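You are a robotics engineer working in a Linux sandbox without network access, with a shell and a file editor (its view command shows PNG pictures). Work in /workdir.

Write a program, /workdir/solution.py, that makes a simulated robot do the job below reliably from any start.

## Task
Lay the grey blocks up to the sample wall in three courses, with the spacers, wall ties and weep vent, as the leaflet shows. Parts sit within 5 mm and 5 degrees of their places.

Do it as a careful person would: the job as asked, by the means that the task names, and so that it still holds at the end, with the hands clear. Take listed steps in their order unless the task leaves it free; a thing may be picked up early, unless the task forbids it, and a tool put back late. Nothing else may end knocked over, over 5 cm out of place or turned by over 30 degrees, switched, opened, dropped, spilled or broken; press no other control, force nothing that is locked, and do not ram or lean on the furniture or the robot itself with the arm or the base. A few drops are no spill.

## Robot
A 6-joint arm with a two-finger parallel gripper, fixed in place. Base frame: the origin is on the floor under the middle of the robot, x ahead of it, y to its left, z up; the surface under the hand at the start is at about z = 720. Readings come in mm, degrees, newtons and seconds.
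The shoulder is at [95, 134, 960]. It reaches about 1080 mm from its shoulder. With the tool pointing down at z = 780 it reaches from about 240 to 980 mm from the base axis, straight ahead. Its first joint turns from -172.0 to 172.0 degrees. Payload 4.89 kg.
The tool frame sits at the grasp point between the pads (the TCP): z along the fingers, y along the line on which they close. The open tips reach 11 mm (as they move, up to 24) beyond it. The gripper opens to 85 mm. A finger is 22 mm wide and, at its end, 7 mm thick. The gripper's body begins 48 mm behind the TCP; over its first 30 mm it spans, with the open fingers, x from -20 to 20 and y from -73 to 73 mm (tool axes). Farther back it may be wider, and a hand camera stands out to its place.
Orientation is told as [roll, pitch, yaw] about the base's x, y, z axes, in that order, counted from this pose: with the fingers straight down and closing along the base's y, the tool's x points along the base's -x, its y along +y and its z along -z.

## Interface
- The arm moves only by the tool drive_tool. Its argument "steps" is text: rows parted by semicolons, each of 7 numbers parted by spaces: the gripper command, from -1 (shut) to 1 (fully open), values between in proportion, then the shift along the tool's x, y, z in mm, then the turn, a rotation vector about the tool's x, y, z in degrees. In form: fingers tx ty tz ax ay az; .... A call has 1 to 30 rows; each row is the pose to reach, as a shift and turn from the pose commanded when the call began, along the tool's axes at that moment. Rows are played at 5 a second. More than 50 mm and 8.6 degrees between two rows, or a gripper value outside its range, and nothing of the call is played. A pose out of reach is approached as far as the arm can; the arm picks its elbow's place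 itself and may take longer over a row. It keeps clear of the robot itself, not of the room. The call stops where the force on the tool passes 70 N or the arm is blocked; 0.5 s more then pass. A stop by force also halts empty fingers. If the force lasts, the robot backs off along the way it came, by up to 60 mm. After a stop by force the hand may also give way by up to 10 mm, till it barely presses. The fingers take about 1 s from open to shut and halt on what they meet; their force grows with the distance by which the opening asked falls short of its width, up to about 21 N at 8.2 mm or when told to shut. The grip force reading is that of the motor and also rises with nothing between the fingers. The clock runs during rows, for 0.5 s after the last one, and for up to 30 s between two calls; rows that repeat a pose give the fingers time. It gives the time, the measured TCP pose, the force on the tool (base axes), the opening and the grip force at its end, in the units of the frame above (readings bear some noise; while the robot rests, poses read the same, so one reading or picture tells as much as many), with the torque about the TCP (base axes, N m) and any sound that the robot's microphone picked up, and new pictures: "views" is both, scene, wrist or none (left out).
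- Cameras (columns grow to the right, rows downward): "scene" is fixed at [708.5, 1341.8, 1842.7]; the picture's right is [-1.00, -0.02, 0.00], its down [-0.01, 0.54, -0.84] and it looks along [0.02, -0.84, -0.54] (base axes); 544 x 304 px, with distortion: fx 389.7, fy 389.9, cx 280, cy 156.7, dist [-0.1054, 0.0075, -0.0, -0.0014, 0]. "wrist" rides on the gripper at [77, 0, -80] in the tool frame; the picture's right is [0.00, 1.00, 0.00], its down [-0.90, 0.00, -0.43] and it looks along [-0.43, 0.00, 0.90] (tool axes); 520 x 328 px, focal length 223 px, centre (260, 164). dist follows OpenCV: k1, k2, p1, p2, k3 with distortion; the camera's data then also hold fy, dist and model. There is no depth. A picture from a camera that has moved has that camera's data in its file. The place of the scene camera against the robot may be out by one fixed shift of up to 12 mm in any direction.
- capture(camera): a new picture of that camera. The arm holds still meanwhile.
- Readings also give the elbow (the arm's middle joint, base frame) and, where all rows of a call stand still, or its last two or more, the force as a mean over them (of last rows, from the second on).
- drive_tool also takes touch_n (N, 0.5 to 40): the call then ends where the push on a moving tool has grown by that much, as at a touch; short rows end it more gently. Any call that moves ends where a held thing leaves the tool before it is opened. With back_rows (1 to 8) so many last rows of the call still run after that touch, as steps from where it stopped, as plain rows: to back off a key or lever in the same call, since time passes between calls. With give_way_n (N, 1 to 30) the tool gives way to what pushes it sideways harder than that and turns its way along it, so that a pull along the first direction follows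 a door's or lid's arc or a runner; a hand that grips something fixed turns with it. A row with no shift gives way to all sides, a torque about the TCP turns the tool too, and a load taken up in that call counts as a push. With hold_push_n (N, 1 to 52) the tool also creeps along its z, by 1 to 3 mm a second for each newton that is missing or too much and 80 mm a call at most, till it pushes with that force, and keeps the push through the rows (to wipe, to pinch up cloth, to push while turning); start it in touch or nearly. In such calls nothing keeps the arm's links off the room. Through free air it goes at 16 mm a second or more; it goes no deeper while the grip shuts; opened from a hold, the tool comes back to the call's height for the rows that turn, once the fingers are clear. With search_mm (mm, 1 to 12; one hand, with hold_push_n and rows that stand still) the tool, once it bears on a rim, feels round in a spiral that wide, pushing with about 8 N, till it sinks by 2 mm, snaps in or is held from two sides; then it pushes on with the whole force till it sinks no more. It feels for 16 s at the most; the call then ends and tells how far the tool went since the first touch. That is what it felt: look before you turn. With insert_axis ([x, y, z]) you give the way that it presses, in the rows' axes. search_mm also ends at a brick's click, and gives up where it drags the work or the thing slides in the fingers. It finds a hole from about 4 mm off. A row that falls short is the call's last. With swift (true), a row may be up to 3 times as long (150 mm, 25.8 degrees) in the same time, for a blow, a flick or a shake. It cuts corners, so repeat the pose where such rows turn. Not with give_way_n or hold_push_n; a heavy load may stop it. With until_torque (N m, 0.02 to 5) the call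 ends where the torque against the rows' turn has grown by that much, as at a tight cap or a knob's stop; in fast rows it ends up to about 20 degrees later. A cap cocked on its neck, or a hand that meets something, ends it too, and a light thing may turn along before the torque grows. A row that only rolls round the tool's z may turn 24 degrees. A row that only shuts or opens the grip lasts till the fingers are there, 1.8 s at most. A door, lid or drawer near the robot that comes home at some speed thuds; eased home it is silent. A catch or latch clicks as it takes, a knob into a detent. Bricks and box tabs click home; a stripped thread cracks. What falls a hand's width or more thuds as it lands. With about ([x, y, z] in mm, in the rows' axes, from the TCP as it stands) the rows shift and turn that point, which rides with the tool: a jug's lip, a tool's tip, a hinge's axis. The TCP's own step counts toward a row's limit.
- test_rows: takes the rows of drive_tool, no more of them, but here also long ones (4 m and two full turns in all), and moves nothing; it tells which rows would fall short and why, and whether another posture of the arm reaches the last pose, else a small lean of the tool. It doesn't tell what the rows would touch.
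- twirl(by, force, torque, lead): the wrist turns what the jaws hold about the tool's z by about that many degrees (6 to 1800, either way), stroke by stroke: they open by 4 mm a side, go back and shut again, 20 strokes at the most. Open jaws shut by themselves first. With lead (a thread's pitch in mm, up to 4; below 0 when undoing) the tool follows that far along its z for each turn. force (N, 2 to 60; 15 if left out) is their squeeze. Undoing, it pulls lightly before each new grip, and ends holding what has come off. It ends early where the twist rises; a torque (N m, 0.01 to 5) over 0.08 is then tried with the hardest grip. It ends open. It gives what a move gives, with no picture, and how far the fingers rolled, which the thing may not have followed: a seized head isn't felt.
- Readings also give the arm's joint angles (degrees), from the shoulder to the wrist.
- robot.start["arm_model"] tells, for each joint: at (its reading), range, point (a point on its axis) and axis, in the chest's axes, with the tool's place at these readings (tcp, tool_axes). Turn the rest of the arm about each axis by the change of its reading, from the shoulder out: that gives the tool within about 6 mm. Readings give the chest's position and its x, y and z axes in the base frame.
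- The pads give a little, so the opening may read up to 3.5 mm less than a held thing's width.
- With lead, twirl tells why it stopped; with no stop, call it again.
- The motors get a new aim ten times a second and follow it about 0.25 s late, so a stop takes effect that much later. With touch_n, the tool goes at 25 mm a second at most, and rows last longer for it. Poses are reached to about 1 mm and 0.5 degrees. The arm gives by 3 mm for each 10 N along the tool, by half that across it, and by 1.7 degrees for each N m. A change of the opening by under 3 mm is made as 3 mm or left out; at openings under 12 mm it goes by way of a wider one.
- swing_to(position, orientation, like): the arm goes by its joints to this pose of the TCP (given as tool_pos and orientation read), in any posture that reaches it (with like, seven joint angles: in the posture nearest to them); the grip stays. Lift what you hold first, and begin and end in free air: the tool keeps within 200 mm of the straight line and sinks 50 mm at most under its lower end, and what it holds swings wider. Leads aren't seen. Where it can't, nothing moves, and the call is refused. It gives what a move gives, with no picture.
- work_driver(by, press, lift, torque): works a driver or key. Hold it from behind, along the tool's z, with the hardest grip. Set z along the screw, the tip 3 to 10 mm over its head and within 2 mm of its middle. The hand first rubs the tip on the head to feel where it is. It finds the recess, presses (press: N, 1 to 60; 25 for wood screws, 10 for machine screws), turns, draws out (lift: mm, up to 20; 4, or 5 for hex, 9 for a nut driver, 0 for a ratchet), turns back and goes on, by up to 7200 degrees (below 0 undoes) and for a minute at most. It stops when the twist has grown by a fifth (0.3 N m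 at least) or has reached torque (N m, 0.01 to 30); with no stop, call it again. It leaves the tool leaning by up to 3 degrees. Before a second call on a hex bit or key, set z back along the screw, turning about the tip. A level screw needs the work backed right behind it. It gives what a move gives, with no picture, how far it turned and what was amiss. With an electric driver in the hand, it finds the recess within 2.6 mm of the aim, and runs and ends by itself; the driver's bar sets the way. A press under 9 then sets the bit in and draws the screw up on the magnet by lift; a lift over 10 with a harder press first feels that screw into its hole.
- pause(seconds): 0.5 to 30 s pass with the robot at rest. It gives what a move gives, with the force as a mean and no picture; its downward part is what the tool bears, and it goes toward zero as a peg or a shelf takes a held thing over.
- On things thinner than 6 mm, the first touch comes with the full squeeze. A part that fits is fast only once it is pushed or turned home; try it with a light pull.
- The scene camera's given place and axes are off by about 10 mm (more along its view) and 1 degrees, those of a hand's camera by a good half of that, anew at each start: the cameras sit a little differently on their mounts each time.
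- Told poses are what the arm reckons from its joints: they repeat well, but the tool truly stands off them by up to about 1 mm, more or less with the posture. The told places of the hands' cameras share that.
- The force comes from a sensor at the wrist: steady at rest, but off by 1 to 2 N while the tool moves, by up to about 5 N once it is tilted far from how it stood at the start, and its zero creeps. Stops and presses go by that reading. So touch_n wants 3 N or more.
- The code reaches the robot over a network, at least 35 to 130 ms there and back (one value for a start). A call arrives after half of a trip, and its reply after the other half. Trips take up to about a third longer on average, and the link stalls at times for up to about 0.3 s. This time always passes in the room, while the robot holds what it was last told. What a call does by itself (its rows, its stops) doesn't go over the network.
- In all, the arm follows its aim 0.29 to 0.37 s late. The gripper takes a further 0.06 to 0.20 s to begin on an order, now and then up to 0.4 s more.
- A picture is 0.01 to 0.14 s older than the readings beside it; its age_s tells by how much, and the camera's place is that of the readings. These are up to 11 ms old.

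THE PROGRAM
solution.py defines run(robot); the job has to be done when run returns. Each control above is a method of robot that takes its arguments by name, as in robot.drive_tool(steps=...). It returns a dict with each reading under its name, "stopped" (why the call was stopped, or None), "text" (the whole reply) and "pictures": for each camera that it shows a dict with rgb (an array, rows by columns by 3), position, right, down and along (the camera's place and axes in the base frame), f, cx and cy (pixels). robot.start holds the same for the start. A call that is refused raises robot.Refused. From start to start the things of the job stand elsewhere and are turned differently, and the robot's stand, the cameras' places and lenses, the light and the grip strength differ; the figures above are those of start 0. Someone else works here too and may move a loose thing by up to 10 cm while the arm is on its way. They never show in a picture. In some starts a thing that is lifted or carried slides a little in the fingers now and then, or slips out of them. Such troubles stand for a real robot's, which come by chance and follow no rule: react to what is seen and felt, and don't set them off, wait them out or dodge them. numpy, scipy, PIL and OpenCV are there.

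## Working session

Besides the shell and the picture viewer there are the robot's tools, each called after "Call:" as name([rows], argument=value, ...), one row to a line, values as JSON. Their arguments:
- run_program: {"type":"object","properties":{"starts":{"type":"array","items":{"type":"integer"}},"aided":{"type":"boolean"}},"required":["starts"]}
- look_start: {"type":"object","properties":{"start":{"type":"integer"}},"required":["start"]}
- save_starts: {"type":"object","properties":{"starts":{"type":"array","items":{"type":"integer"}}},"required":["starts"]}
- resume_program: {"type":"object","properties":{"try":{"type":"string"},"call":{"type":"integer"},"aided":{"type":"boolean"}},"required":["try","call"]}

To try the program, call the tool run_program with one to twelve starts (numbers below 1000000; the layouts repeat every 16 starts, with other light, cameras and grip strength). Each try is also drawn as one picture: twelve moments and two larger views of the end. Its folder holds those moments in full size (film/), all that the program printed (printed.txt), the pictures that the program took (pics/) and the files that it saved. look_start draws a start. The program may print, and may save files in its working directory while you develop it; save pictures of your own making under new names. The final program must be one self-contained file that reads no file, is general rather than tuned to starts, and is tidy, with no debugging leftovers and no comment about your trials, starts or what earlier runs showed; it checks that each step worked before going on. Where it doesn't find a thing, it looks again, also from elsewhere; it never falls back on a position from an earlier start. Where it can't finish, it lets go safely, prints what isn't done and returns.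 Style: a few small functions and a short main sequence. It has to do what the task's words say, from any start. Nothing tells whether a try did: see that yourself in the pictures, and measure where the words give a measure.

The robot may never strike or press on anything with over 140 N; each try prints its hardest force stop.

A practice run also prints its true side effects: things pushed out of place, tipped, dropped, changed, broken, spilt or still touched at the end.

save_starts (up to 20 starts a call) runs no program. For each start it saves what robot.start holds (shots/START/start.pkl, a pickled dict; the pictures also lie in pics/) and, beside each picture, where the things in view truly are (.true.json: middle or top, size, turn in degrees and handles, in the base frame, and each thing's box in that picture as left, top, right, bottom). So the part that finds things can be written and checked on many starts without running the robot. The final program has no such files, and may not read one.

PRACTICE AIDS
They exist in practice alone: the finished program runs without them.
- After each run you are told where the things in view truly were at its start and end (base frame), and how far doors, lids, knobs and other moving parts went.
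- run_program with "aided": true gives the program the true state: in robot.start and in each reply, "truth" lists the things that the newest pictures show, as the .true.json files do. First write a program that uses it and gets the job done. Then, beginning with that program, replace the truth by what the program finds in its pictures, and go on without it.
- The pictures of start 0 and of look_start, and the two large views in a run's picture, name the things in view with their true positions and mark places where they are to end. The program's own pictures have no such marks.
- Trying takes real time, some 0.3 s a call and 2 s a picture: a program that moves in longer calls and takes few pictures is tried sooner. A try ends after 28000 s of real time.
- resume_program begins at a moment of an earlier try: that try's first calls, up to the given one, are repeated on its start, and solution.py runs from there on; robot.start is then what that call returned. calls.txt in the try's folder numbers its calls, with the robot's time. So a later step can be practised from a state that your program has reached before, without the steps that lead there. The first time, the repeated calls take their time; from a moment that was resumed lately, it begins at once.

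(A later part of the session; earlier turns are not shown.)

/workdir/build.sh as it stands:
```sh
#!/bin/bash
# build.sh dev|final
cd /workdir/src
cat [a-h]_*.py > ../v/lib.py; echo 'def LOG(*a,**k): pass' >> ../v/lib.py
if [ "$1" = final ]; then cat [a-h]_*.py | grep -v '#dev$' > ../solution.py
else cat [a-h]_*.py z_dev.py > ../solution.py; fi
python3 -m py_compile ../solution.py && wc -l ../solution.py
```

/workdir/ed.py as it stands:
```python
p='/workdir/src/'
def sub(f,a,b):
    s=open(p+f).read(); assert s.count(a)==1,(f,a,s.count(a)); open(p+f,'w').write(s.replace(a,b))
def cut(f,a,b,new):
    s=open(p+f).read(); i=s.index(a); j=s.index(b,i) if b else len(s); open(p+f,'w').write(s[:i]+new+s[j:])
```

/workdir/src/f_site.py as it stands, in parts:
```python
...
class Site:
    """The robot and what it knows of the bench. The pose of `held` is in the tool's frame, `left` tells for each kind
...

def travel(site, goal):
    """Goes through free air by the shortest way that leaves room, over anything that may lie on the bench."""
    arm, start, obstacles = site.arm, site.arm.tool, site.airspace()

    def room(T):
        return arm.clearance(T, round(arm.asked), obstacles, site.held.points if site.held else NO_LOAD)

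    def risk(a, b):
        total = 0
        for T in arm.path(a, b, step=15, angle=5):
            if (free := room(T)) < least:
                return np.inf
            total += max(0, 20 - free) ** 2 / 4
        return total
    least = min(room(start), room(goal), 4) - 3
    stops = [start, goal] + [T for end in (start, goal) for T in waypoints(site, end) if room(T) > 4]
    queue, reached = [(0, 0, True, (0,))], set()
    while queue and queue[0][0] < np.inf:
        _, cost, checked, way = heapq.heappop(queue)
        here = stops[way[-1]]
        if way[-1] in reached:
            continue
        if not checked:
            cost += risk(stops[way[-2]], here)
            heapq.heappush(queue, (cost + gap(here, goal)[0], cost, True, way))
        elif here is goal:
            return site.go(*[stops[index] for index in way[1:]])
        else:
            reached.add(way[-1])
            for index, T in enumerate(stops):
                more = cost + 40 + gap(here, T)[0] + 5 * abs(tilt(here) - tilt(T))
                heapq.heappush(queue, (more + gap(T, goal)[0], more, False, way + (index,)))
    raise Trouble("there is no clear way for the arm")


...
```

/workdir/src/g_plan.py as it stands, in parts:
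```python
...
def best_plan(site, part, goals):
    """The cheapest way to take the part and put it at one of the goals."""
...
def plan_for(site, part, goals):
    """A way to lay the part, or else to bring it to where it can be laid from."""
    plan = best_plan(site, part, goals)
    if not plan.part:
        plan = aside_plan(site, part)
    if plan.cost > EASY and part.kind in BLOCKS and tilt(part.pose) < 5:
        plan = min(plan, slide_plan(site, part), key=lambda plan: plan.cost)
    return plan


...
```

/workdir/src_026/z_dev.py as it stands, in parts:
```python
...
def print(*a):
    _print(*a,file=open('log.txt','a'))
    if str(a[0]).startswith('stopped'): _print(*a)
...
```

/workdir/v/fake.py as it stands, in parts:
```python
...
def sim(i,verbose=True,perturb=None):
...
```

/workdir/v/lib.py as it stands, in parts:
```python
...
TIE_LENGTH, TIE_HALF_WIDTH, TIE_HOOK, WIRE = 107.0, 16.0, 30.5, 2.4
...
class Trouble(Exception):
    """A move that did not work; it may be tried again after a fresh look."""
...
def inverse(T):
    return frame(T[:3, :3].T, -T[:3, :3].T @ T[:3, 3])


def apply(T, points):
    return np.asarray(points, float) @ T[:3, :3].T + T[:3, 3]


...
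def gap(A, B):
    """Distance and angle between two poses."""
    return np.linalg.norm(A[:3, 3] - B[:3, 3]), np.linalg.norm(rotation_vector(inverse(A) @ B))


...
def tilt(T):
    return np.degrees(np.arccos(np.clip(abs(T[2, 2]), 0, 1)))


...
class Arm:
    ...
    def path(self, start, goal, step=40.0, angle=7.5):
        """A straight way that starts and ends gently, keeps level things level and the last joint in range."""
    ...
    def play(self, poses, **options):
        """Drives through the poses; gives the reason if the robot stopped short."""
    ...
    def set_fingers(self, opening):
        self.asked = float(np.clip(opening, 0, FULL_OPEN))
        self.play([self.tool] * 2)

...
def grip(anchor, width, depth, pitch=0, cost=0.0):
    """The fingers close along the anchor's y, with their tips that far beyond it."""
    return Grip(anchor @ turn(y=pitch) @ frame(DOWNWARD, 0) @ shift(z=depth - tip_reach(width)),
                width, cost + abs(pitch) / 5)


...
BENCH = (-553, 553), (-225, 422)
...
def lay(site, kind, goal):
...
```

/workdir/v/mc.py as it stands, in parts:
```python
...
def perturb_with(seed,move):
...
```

Call:
run_program(starts=[48,51])

```text
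start 48: the program ran to its end; ended at 1007 s after 521 calls; force stops 0; side effects: none; picture: runs/027_start48/film.png
truly, at the start (base frame, mm): slim block middle [863.0, 158.0, 748.0], turned -138.0 degrees; slim block middle [344.0, -306.0, 748.0], turned -131.0 degrees; joint spacer middle [760.0, -39.0, 739.0], turned -144.0 degrees; joint spacer middle [726.0, 66.0, 739.0], turned -127.0 degrees; joint spacer middle [638.0, 0.0, 739.0], turned -152.0 degrees; joint spacer middle [661.0, -105.0, 739.0], turned -27.0 degrees; slim half block middle [358.0, -472.0, 748.0], turned -145.0 degrees; slim block middle [919.0, 71.0, 748.0], turned -131.0 degrees; slim half block middle [631.0, -659.0, 748.0], turned -52.0 degrees; joint spacer middle [557.0, -119.0, 739.0], turned 19.0 degrees; joint spacer middle [492.0, -289.0, 739.0], turned -48.0 degrees; joint spacer middle [444.0, -202.0, 739.0], turned -43.0 degrees; joint spacer middle [582.0, -229.0, 739.0], turned -107.0 degrees; slim block middle [984.0, -14.0, 748.0], turned -131.0 degrees; slim block middle [1089.0, -138.0, 748.0], turned -135.0 degrees; wall tie middle [539.0, -739.0, 723.0], turned -74.0 degrees
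truly, at the end (base frame, mm): slim block middle [722.0, -162.0, 890.0], turned -135.0 degrees; slim block middle [579.0, -305.0, 756.0], turned -135.0 degrees; joint spacer middle [543.0, -341.0, 857.0], turned 164.0 degrees; slim half block middle [758.0, -126.0, 823.0], turned -135.0 degrees; slim block middle [651.0, -234.0, 823.0], turned -135.0 degrees; slim half block middle [543.0, -343.0, 823.0], turned 45.0 degrees; slim block middle [724.0, -161.0, 756.0], turned -135.0 degrees; slim block middle [580.0, -305.0, 890.0], turned -135.0 degrees; wall tie middle [609.0, -335.0, 773.0], turned -135.0 degrees; wall tie middle [752.0, -190.0, 773.0], turned -135.0 degrees; wall tie middle [680.0, -264.0, 840.0], turned -135.0 degrees; weep vent middle [655.0, -236.0, 760.0], turned -135.0 degrees; leaflet middle [896.0, -469.0, 973.0], turned -137.0 degrees

start 51: the program ran to its end; ended at 920 s after 473 calls; force stops 0; side effects: none; picture: runs/027_start51/film.png
truly, at the start (base frame, mm): slim block middle [850.0, 192.0, 748.0], turned -131.0 degrees; slim block middle [309.0, -331.0, 748.0], turned -135.0 degrees; joint spacer middle [679.0, 60.0, 739.0], turned -31.0 degrees; joint spacer middle [734.0, 0.0, 739.0], turned 130.0 degrees; joint spacer middle [647.0, -27.0, 739.0], turned -168.0 degrees; joint spacer middle [580.0, -113.0, 739.0], turned -120.0 degrees; slim half block middle [388.0, -374.0, 748.0], turned 59.0 degrees; slim block middle [932.0, 126.0, 748.0], turned -122.0 degrees; slim half block middle [308.0, -491.0, 748.0], turned 63.0 degrees; joint spacer middle [562.0, -224.0, 739.0], turned 151.0 degrees; joint spacer middle [648.0, -161.0, 739.0], turned -90.0 degrees; joint spacer middle [429.0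, -223.0, 739.0], turned 96.0 degrees; joint spacer middle [498.0, -339.0, 739.0], turned 172.0 degrees; slim block middle [981.0, 18.0, 748.0], turned 38.0 degrees; slim block middle [1116.0, -151.0, 748.0], turned 162.0 degrees; wall tie middle [455.0, -568.0, 740.0], turned -135.0 degrees
truly, at the end (base frame, mm): slim block middle [757.0, -126.0, 890.0], turned -135.0 degrees; slim block middle [613.0, -270.0, 890.0], turned -135.0 degrees; joint spacer middle [578.0, -306.0, 857.0], turned 86.0 degrees; slim half block middle [577.0, -305.0, 823.0], turned 45.0 degrees; slim block middle [685.0, -198.0, 823.0], turned -135.0 degrees; slim half block middle [793.0, -92.0, 823.0], turned 45.0 degrees; slim block middle [759.0, -126.0, 756.0], turned 45.0 degrees; slim block middle [613.0, -270.0, 756.0], turned -135.0 degrees; wall tie middle [643.0, -299.0, 773.0], turned -135.0 degrees; wall tie middle [788.0, -156.0, 773.0], turned -135.0 degrees; wall tie middle [715.0, -228.0, 840.0], turned -135.0 degrees; leaflet middle [936.0, -442.0, 973.0], turned -138.0 degrees
```

```bash
cd /workdir && cp -r src src_027 && python3 v/lg.py 027 | cut -c1-170
```

```text
== 027_start48 [520 t1005] 
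   [44 t101] examine [0.46, 0.45] tie q0.48 at 246.6 95.4 30.0 | 1.5 -13.8 -82.0 d 1.1 -0.2 -1.3 -1.0 1.3 -0.3
   [44] survey B(-427,-
   [44 t101] plan set aside spacer [ 45. -52.   0.] cost 7.4 open 76 tilt 0 to [ 450. -170.    0.]
   [76 t176] plan slide block [-378.  244.    0.] cost 14.9 open 85 tilt 20 to [-360.  160.    0.]
   86 confirm block q0.55 at -360.9 170.0 0.0 | 0.0 0.0 -3.0 d -0.9 10.0 0.0 0.0 0.0 -2.7
   95 held block q0.42 at 102.3 1.0 65.5 | -0.4 -0.0 0.6 d -0.0 0.4 -4.9 -0.4 -0.1 0.3
   100 held block q0.44 at 102.6 -0.4 8.1 | -0.4 -0.6 0.0 d 0.4 -0.1 -4.7 -0.2 -0.4 0.0
   [109 t234] examine [0.48, 0.48, 0.32, 0.25] vent q0.50 at 289.5 99.5 3.6 | 0.9 -0.0 89.6 d -1.0 0.9 -0.6 1.0 0.0 -0.4
   [121 t262] down stoppe[-0.1  0.4 -5.9]
   123 held vent q0.38 at -0.8 7.5 14.0 | -0.2 -2.9 90.0 d 1.3 -0.2 0.1 -0.2 -2.9 0.1
   [200 t399] examine [0.58, 0.58] tie q0.60 at 248.0 21.2 30.8 | -0.1 -14.7 84.0 d -0.5 0.0 0.9 0.1 -0.1 -0.0
   [200 t399] plan lay tie [248.  21.  31.] cost 14.4 open 63 tilt 21 to [-102.   95.   68.]
   209 held tie q0.29 at -103.1 93.7 118.8 | 2.7 0.3 90.3 d -0.3 1.3 -1.3 2.7 0.3 0.2
   [223 t458] examine [0.53, 0.53] tie q0.55 at 395.3 300.4 30.9 | 0.1 -15.2 151.4 d 0.2 -0.4 -1.1 -0.0 0.5 -0.7
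   [223 t458] plan lay tie [395. 300.  31.] cost 15.0 open 63 tilt 21 to [102.  95.  68.]
   232 held tie q0.33 at 100.1 95.3 120.8 | -0.2 0.2 89.9 d -1.4 0.6 0.5 0.1 -0.2 0.1
   [257 t529] plan slide half block [316. 287.   0.] cost 17.2 open 81 tilt 22 to [330. 250.   0.]
   269 confirm half block q0.39 at 375.8 -38.7 0.0 | 0.0 0.0 170.4 d 0.0 0.6 0.0 0.0 0.0 0.5
   287 confirm half block q0.4 at 327.2 251.0 0.0 | 0.0 0.0 83.9 d -0.3 0.2 0.0 0.0 0.0 0.3
   316 held spacer q0.24 at -153.2 0.2 120.0 | -0.3 -0.1 134.8 d 0.4 0.6 -0.2 0.1 -0.4 -0.0
   328 held spacer q0.23 at -49.7 3.7 153.1 | 0.1 -0.1 134.7 d 0.5 0.1 0.2 0.2 0.2 -0.0
   333 held spacer q0.23 at -51.0 0.4 120.2 | -0.8 0.0 135.2 d 0.5 -0.6 0.6 -1.0 0.1 -0.0
   345 held spacer q0.24 at 51.1 2.1 152.3 | -0.3 -0.2 134.7 d 0.8 -1.3 0.6 -0.4 -0.1 -0.0
   [377 t750] examine [0.44, 0.44] tie q0.46 at 246.8 96.0 30.9 | 1.0 -14.6 -81.8 d -0.3 0.3 1.0 -0.5 -0.8 0.2
   [377 t750] plan lay tie [247.  96.  31.] cost 23.7 open 14 tilt 20 to [ -0.  95. 134.]
   387 held tie q0.4 at -0.2 96.2 191.8 | -4.1 -3.0 91.9 d 1.5 0.6 5.1 -3.9 -3.3 1.7
   [390 t782] down stoppe[ -2.    6.5 -33.8]
   [397 t789] down stoppe[ -2.2   5.5 -31.7]
   399 held tie q0.42 at -0.6 95.3 168.7 | -1.1 -3.0 91.3 d 0.3 0.7 2.3 -1.3 -3.1 1.1
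   [404 t797] down stoppe[ -3.6   3.  -27. ]
   [411 t804] down stoppe[ -6.3   4.  -32.8]
   [418 t811] down stoppe[ -6.8   3.6 -32.7]
   [425 t818] down stoppe[ -6.8   3.6 -32.4]
   looking again: the tie is not where it was
   [457] survey B(-427,
   [463 t893] is_laid tie q0.53 at -2.4 94.7 136.0 | 0.2 -0.3 87.3 d -0.0 2.4 1.8 0.2 -0.3 -2.7
   [469 t906] examine [0.49, 0.49, 0.33, 0.31] tie q0.51 at -2.2 94.6 136.2 | -0.6 -0.5 87.1 d -0.0 -0.2 0.2 -0.7 -0.2 -0.2
   478 held tie q0.29 at -0.6 94.4 185.6 | 1.9 1.6 89.3 d -0.5 0.6 -1.3 2.1 1.5 -0.5
   508 confirm block q0.35 at -360.8 170.3 0.0 | 0.0 0.0 176.5 d 0.0 0.1 0.0 0.0 0.0 -0.3
   512 held block q0.4 at 100.4 -2.1 176.6 | -0.0 -0.1 -179.8 d -0.2 -0.2 0.2 -0.1 -0.2 0.4
   517 held block q0.36 at 100.4 0.1 142.4 | -0.1 -0.5 -180.0 d 0.7 0.0 -0.1 0.1 -0.5 -0.2
   min q {'spacer': 0.23, 'block': 0.35, 'vent': 0.38, 'tie': 0.29, 'half block': 0.39}
== 027_start51 [472 t918] c
   [38] survey B(-361,5
   [38 t60] plan set aside spacer [  1. -54.   0.] cost 6.6 open 76 tilt 0 to [ 120. -140.    0.]
   looking again: stopped in row 7: the held thing left the tool; the commanded pose is now the measured one
   [82] survey B(-363,5
   [99 t217] plan slide block [-337.  270.    0.] cost 13.3 open 82 tilt 21 to [-330.  160.    0.]
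   109 confirm block q0.55 at -326.9 161.7 0.0 | 0.0 0.0 116.4 d 0.1 -3.6 0.0 0.0 0.0 -1.0
   [133 t281] examine [0.6, 0.6, 0.19, 0.28] vent q0.62 at 289.7 101.2 4.4 | 0.0 -0.1 90.1 d -0.2 0.4 -0.1 0.2 0.0 0.2
   [145 t309] down stoppe[ 0.3 -0.5 -6.3]
   203 confirm spacer q0.01 at 198.9 -163.6 0.0 | 0.0 0.0 135.2 d -0.3 0.6 0.0 0.0 0.0 0.0
   looking again: the spacer is not where it was
   [223] survey B(-392,
   [246 t493] examine [0.63, 0.63] tie q0.65 at 424.7 153.0 35.2 | -0.2 0.1 89.8 d 0.5 0.0 -0.3 -0.1 0.1 -0.0
   255 held tie q0.3 at -101.1 95.4 121.0 | -1.6 1.9 89.8 d -1.3 -0.6 -1.0 -1.8 1.9 0.0
   [258 t530] down stoppe[ -1.9   0.7 -28.3]
   260 held tie q0.31 at -101.6 96.6 96.0 | 0.4 -2.4 90.3 d 1.0 -0.2 0.1 0.2 -2.5 0.1
   262 held tie q0.29 at -101.6 93.7 111.9 | -1.3 0.3 90.0 d 0.0 -0.3 -0.7 -1.0 0.2 0.1
   [276 t569] examine [0.5, 0.5] tie q0.52 at 276.4 289.2 30.3 | -0.7 -14.7 179.1 d 0.7 0.1 -0.5 -0.4 -0.3 0.1
   320 held half block q0.57 at -154.5 0.7 102.9 | -0.1 0.5 -0.3 d -2.3 -0.1 -5.8 -0.2 0.6 -0.2
   [421 t821] examine [0.59, 0.59, 0.27, 0.34] tie q0.61 at 494.8 153.1 35.2 | -0.5 0.1 89.8 d 0.5 -0.1 -0.3 -0.5 0.2 -0.2
   min q {'spacer': 0.01, 'block': 0.41, 'vent': 0.41, 'tie': 0.29, 'half block': 0.51}
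```

View /workdir/runs/027_start48/film.png

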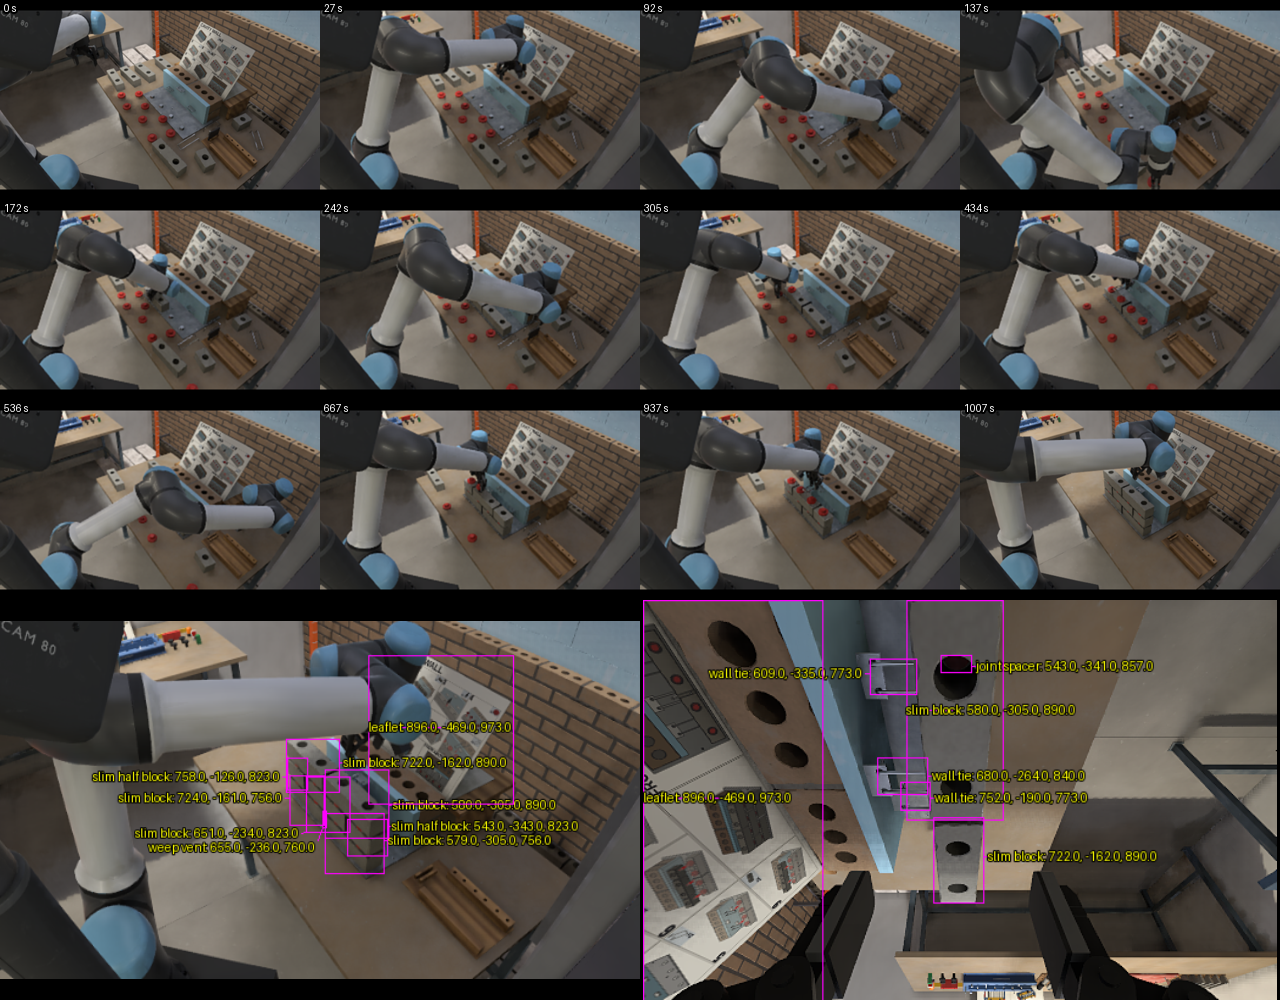

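```bash
cd /workdir && python3 - <<'EOF'
from ed import *
sub('g_plan.py','''    """A way to lay the part, or else to bring it to where it can be laid from."""
    plan = best_plan(site, part, goals)
    if not plan.part:
''','''    """A way to lay the part, or else to bring it to where it can be laid from; a pinch on one wire is too loose to lay."""
    plan = best_plan(site, part, goals)
    if not plan.part or plan.grip.width <= 2 * WIRE:
''')
sub('f_site.py','''            total += max(0, 20 - free) ** 2 / 4
        return total
''','''            total += max(0, 20 - free) ** 2 / 4 + (30 if site.held and is_over_harm(site, T) else 0)
        return total
''')
sub('f_site.py','''def travel(site, goal):
''','''def is_over_harm(site, T):
    """Whether the held part, with the tool at T, hangs over the walls or off the bench."""
    x, y, _ = apply(inverse(site.wall) @ T, site.held.middle)
    return abs(x) < 240 and y > -50 or not all(low + 30 < v < high - 30 for v, (low, high) in zip((x, y), BENCH))


def travel(site, goal):
''')
EOF
./build.sh dev; cd v; export OMP_NUM_THREADS=1; (python3 mc2.py tie "turn(x=90)" 10 | cut -c1-200;python3 mc2.py tie "turn(x=180)" 6 | cut -c1-200) > m2.txt 2>&1 &  cat > t36.py <<'EOF'
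from mc import *
import matplotlib; matplotlib.use('Agg'); import matplotlib.pyplot as plt
G=Site.go; tr=[]
def go(site,*stops,**o):
    if site.held: tr.append(np.array([apply(inverse(site.wall)@T,site.held.middle) for T in (site.arm.tool,*stops)]))
    G(site,*stops,**o)
Site.go=go
fig,ax=plt.subplots(2,2,figsize=(12,7))
for k,i in enumerate((0,2)):
    tr.clear(); sim(i,True,perturb_with(110,0))
    for t in tr: ax[0,k].plot(t[:,0],t[:,1],'.-',lw=.7); ax[1,k].plot(t[:,0],t[:,2],'.-',lw=.7)
    ax[0,k].plot([-198,198,198,-198,-198],[-28,-28,230,230,-28],'k'); ax[0,k].set_aspect('equal')
plt.tight_layout(); plt.savefig('a.png',dpi=90)
EOF
python3 t36.py 2>&1 | tail -30; wait; cat m2.txt
```

```text
1582 ../solution.py
Traceback (most recent call last):
  File "/workdir/v/t36.py", line 2, in <module>
    import matplotlib; matplotlib.use('Agg'); import matplotlib.pyplot as plt
    ^^^^^^^^^^^^^^^^^
ModuleNotFoundError: No module named 'matplotlib'
0 tie step 7 at [  56. -149.] gap 25: set aside c24 w5 t30>61 lay c3 w37 t16>0 3s
1 tie step 16 at [-324.  298.] gap 52: NONE 0s
2 tie step 8 at [-226. -171.] gap 30: set aside c24 w5 t30>61 lay c3 w37 t16>0 3s
3 tie step 7 at [-331.  289.] gap 75: NONE 0s
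4 tie step 16 at [ 115. -100.] gap 25: set aside c24 w5 t30>61 lay c3 w37 t16>0 2s
5 tie step 8 at [-309.  207.] gap 50: set aside c29 w5 t26>71 lay c3 w37 t16>0 2s
6 tie step 8 at [-411. -132.] gap 126: set aside c24 w5 t30>61 lay c3 w37 t16>0 3s
7 tie step 7 at [-307.  -36.] gap 47: set aside c24 w5 t30>61 lay c3 w37 t16>0 3s
8 tie step 8 at [307. -12.] gap 13: set aside c32 w5 t22>69 lay c3 w37 t16>0 4s
9 tie step 16 at [ 439. -119.] gap 91: set aside c24 w5 t30>61 lay c17 w37 t14>21 4s
0 tie step 7 at [  61. -148.] gap 34: set aside c40 w5 t22>68 set aside c24 w5 t30>61 lay c3 w37 t16>0 12s
1 tie step 16 at [-329.  298.] gap 66: NONE 0s
2 tie step 8 at [  44. -136.] gap 9: set aside c38 w5 t45>60 set aside c24 w5 t30>61 lay c3 w37 t16>0 13s
3 tie step 7 at [-335.  290.] gap 62: NONE 0s
4 tie step 16 at [ 116. -105.] gap 39: set aside c38 w5 t45>60 set aside c24 w5 t30>61 lay c3 w37 t16>0 11s
5 tie step 8 at [-314.  205.] gap 62: set aside c39 w5 t22>22 set aside c37 w5 t45>45 set aside c24 w5 t30>61 lay c3 w37 t16>0 27s
```

```bash
cd /workdir/v; export OMP_NUM_THREADS=1; cat > t36.py <<'EOF'
from mc import *
G=Site.go; tr=[]
def go(site,*stops,**o):
    if site.held: tr.append(np.array([apply(inverse(site.wall)@T,site.held.middle) for T in (site.arm.tool,*stops)]))
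    G(site,*stops,**o)
Site.go=go
im=np.full((560,1200,3),255,np.uint8)
for k,i in enumerate((0,2)):
    tr.clear(); sim(i,True,perturb_with(110,0)); g=np.random.default_rng(0)
    f=lambda x,y,o=220:(np.c_[300+600*k+np.array(x)/2,o-np.array(y)/2]).astype(np.int32)
    for t in tr:
        c=tuple(map(int,g.integers(0,220,3))); cv2.polylines(im,[f(t[:,0],t[:,1])],False,c,1); cv2.polylines(im,[f(t[:,0],t[:,2],540)],False,c,1)
    cv2.polylines(im,[f([-198,198,198,-198],[-28,-28,230,230]),f([-553,553,553,-553],[-225,-225,422,422])],True,(0,0,0),2)
cv2.imwrite('a.png',im)
EOF
python3 t36.py 2>&1 | tail -30
```

```text
   aside spacer [ 450. -170.    0.]
   1 slide block at [-376.  244.    0.] cost 14.4 gripcost 11.9 open 85 tilt 18
   slide 1 block [-376.  244.] -1 -> [-360.  160.] -1 roll 18 x 84
   7 lay tie at [248.  22.  33.] cost 12.9 gripcost 6.0 open 63 tilt 21
   8 lay tie at [394. 300.  32.] cost 13.4 gripcost 6.0 open 63 tilt 21
   10 slide half block at [315. 286.   0.] cost 16.9 gripcost 12.7 open 85 tilt 23
   slide 10 half block [315. 286.] 82 -> [330. 250.] 82 roll 23 x -3
   16 set aside tie at [246.  97.  33.] cost 23.7 gripcost 12.0 open 63 tilt 14
   aside tie [  12. -170.   32.]
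0 laid 19 rows 1995 100s
   aside tie [-108. -170.   32.]
   aside spacer [  60. -170.    0.]
   aside spacer [ -90. -110.    0.]
   8 lay tie at [492. 138.  47.] cost 16.0 gripcost 6.0 open 53 tilt 12
   16 set aside tie at [349. 195.  34.] cost 21.3 gripcost 15.0 open 31 tilt 17
   aside tie [ -12. -170.   32.]
2 laid 19 rows 2212 121s
```

View /workdir/v/a.png

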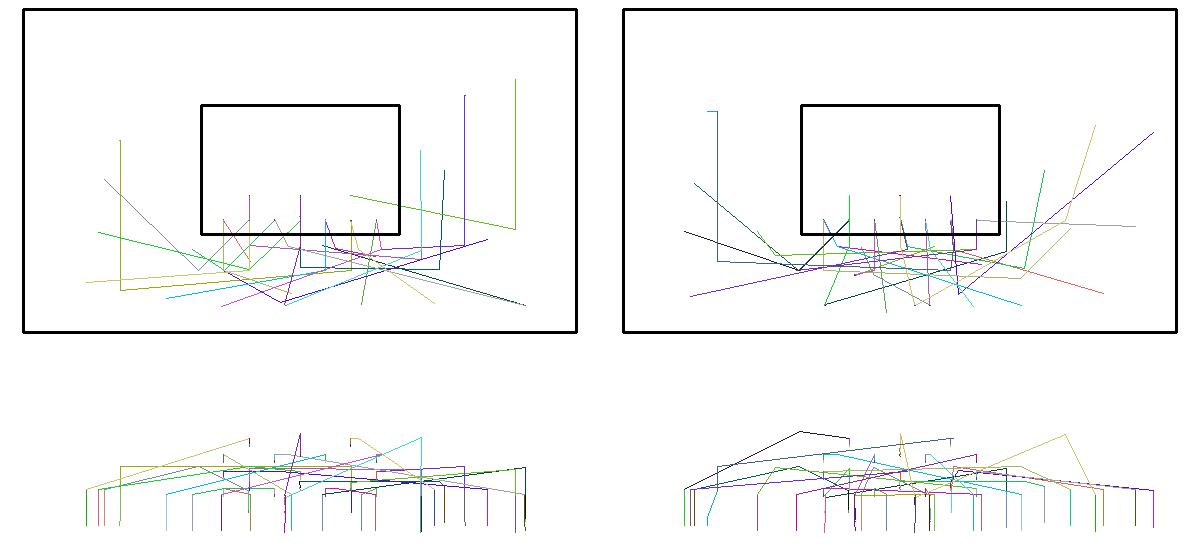

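```bash
cd /workdir && python3 - <<'EOF'
from ed import *
sub('f_site.py',''' / 4 + (30 if site.held and is_over_harm(site, T) else 0)
''',''' / 4
''')
cut('f_site.py','def is_over_harm(site, T):','def travel(','''def effort(site, a, b):
    """The length of a straight move; where a held part would hang over the walls or off the bench it counts threefold."""
    length = np.linalg.norm((a - b)[:3, 3]) + 5 * abs(tilt(a) - tilt(b))
    if not site.held:
        return length
    x, y, _ = np.linspace(*(apply(inverse(site.wall) @ T, site.held.middle) for T in (a, b)), 20).T
    return length * (1 + 2 * np.mean((abs(x) < 240) & (y > -50) | (abs(x) > BENCH[0][1] - 30) | (y < BENCH[1][0] + 30)))


''')
sub('f_site.py','''(cost + gap(here, goal)[0], cost, True, way))''','''(cost + effort(site, here, goal), cost, True, way))''')
sub('f_site.py','''                more = cost + 40 + gap(here, T)[0] + 5 * abs(tilt(here) - tilt(T))
                heapq.heappush(queue, (more + gap(T, goal)[0], more, False, way + (index,)))''','''                more = cost + 40 + effort(site, here, T)
                heapq.heappush(queue, (more + effort(site, T, goal), more, False, way + (index,)))''')
EOF
./build.sh dev; cd v; export OMP_NUM_THREADS=1; python3 t36.py | grep laid
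cat > inject.py <<'EOF'

# ---- practice only: lets go of parts on the way, to try the recovery
_G=Site.go; _T=take; _C=carry
_rng=None; _drop=dict(when=None,count=0)
def take(site,plan):
    global _rng
    if _rng is None: _rng=np.random.default_rng(int(abs(site.wall[0,3])*1000)+SEED)
    p=RATE.get(plan.part.kind.name,0)*(0.4 if _drop.get('last') is plan.part.kind and _drop.get('step')==len(site.laid) else 1)
    _drop['when']=(('lift' if _rng.random()<LIFT else 'carry') if _rng.random()<p else None)
    _T(site,plan)
def _go(site,*stops,**o):
    w=_drop['when']
    if site.held and w:
        if w=='carry': _drop['when']='now'; return _G(site,*stops,**o)
        rows=[T for a,b in zip((site.arm.tool,*stops),stops) for T in site.arm.path(a,b,28)]
        k=len(rows)-_rng.integers(0,3) if w=='lift' else _rng.integers(2,max(3,int(len(rows)*0.7)))
        site.arm.play(rows[:k]); _drop.update(when=None,last=site.held.kind,step=len(site.laid))
        print('INJECT',w,site.held.kind.name,apply(inverse(site.wall)@site.arm.tool,site.held.middle).round())
        site.arm.set_fingers(site.arm.opening+8); raise Trouble('dropped on purpose')
    return _G(site,*stops,**o)
Site.go=_go
EOF
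```

```text
1585 ../solution.py
0 laid 19 rows 1982 47s
2 laid 19 rows 2213 85s
```

```bash
cd /workdir && cat > inj.sh <<'EOF'
#!/bin/bash
# inj.sh SEED LIFT block half spacer tie vent
cd /workdir; ./build.sh dev; echo "SEED,LIFT,RATE=$1,$2,{'block':$3,'half block':$4,'spacer':$5,'tie':$6,'vent':$7}" >> solution.py; cat v/inject.py >> solution.py; python3 -m py_compile solution.py
EOF
chmod +x inj.sh; ./inj.sh 1 0.5 0.2 0.5 0.2 0.5 0.9
```

```text
1585 ../solution.py
```

Call:
run_program(starts=[65,69], aided=true)

```text
start 65: the program ran to its end; ended at 1825 s after 847 calls; force stops 0; side effects: none; picture: runs/028_start65/film.png
truly, at the start (base frame, mm): slim block middle [878.0, 170.0, 748.0], turned -130.0 degrees; slim block middle [231.0, -425.0, 748.0], turned 39.0 degrees; joint spacer middle [722.0, 84.0, 739.0], turned -125.0 degrees; joint spacer middle [879.0, -92.0, 739.0], turned -61.0 degrees; joint spacer middle [700.0, -70.0, 739.0], turned 49.0 degrees; joint spacer middle [604.0, -98.0, 739.0], turned -132.0 degrees; slim half block middle [433.0, -382.0, 748.0], turned -133.0 degrees; slim block middle [923.0, 80.0, 748.0], turned -138.0 degrees; slim half block middle [320.0, -489.0, 748.0], turned -78.0 degrees; joint spacer middle [664.0, 6.0, 739.0], turned 41.0 degrees; joint spacer middle [600.0, -211.0, 739.0], turned -172.0 degrees; joint spacer middle [483.0, -285.0, 739.0], turned -106.0 degrees; joint spacer middle [377.0, -323.0, 739.0], turned 4.0 degrees; slim block middle [999.0, 38.0, 748.0], turned -135.0 degrees; slim block middle [1009.0, -106.0, 748.0], turned 59.0 degrees; wall tie middle [448.0, -603.0, 740.0], turned 109.0 degrees
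truly, at the end (base frame, mm): slim block middle [723.0, -160.0, 756.0], turned -135.0 degrees; slim block middle [578.0, -305.0, 756.0], turned 45.0 degrees; joint spacer middle [687.0, -197.0, 857.0], turned -61.0 degrees; slim half block middle [543.0, -342.0, 823.0], turned -135.0 degrees; slim block middle [723.0, -160.0, 890.0], turned -135.0 degrees; slim half block middle [758.0, -126.0, 823.0], turned 45.0 degrees; joint spacer middle [543.0, -341.0, 857.0], turned 173.0 degrees; joint spacer middle [614.0, -269.0, 857.0], turned 32.0 degrees; slim block middle [579.0, -304.0, 890.0], turned -135.0 degrees; slim block middle [650.0, -234.0, 823.0], turned 45.0 degrees; wall tie middle [608.0, -334.0, 773.0], turned -135.0 degrees; wall tie middle [752.0, -190.0, 773.0], turned -135.0 degrees; wall tie middle [679.0, -262.0, 840.0], turned -135.0 degrees; weep vent middle [653.0, -235.0, 760.0], turned -135.0 degrees; leaflet middle [881.0, -494.0, 973.0], turned -135.0 degrees

start 69: the program ran to its end; ended at 1956 s after 694 calls; force stops 0; side effects: sw vent on the floor; picture: runs/028_start69/film.png
truly, at the start (base frame, mm): slim block middle [805.0, 63.0, 748.0], turned 46.0 degrees; slim block middle [243.0, -528.0, 748.0], turned -145.0 degrees; joint spacer middle [691.0, -89.0, 739.0], turned 133.0 degrees; joint spacer middle [513.0, -224.0, 739.0], turned 17.0 degrees; joint spacer middle [746.0, -152.0, 739.0], turned 37.0 degrees; joint spacer middle [461.0, -424.0, 739.0], turned -108.0 degrees; slim half block middle [357.0, -558.0, 748.0], turned -119.0 degrees; slim block middle [867.0, -33.0, 748.0], turned -132.0 degrees; slim half block middle [239.0, -683.0, 748.0], turned -48.0 degrees; joint spacer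 middle [604.0, -277.0, 739.0], turned -90.0 degrees; joint spacer middle [363.0, -389.0, 739.0], turned 112.0 degrees; joint spacer middle [422.0, -306.0, 739.0], turned -163.0 degrees; joint spacer middle [478.0, -528.0, 739.0], turned 152.0 degrees; slim block middle [915.0, -114.0, 748.0], turned -128.0 degrees; slim block middle [998.0, -287.0, 748.0], turned 7.0 degrees; wall tie middle [434.0, -660.0, 740.0], turned -135.0 degrees
truly, at the end (base frame, mm): slim block middle [687.0, -267.0, 756.0], turned 44.0 degrees; slim block middle [543.0, -412.0, 756.0], turned -135.0 degrees; joint spacer middle [691.0, -89.0, 739.0], turned 133.0 degrees; joint spacer middle [513.0, -224.0, 739.0], turned 17.0 degrees; joint spacer middle [746.0, -152.0, 739.0], turned 37.0 degrees; joint spacer middle [366.0, -474.0, 741.0], turned 138.0 degrees; slim half block middle [357.0, -558.0, 748.0], turned -119.0 degrees; slim block middle [867.0, -33.0, 748.0], turned -132.0 degrees; slim half block middle [239.0, -683.0, 748.0], turned -48.0 degrees; joint spacer middle [579.0, -135.0, 739.0], turned -45.0 degrees; joint spacer middle [363.0, -389.0, 739.0], turned 112.0 degrees; joint spacer middle [414.0, -299.0, 739.0], turned -162.0 degrees; joint spacer middle [478.0, -528.0, 739.0], turned 152.0 degrees; slim block middle [915.0, -114.0, 748.0], turned -128.0 degrees; slim block middle [985.0, -244.0, 748.0], turned 33.0 degrees; leaflet middle [854.0, -594.0, 973.0], turned -136.0 degrees
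stopped: the vent could not be laid; not laid: vent, spacer, spacer, spacer, spacer, tie, tie, block, half block, half block, spacer, spacer, spacer, spacer, tie, block, block
```

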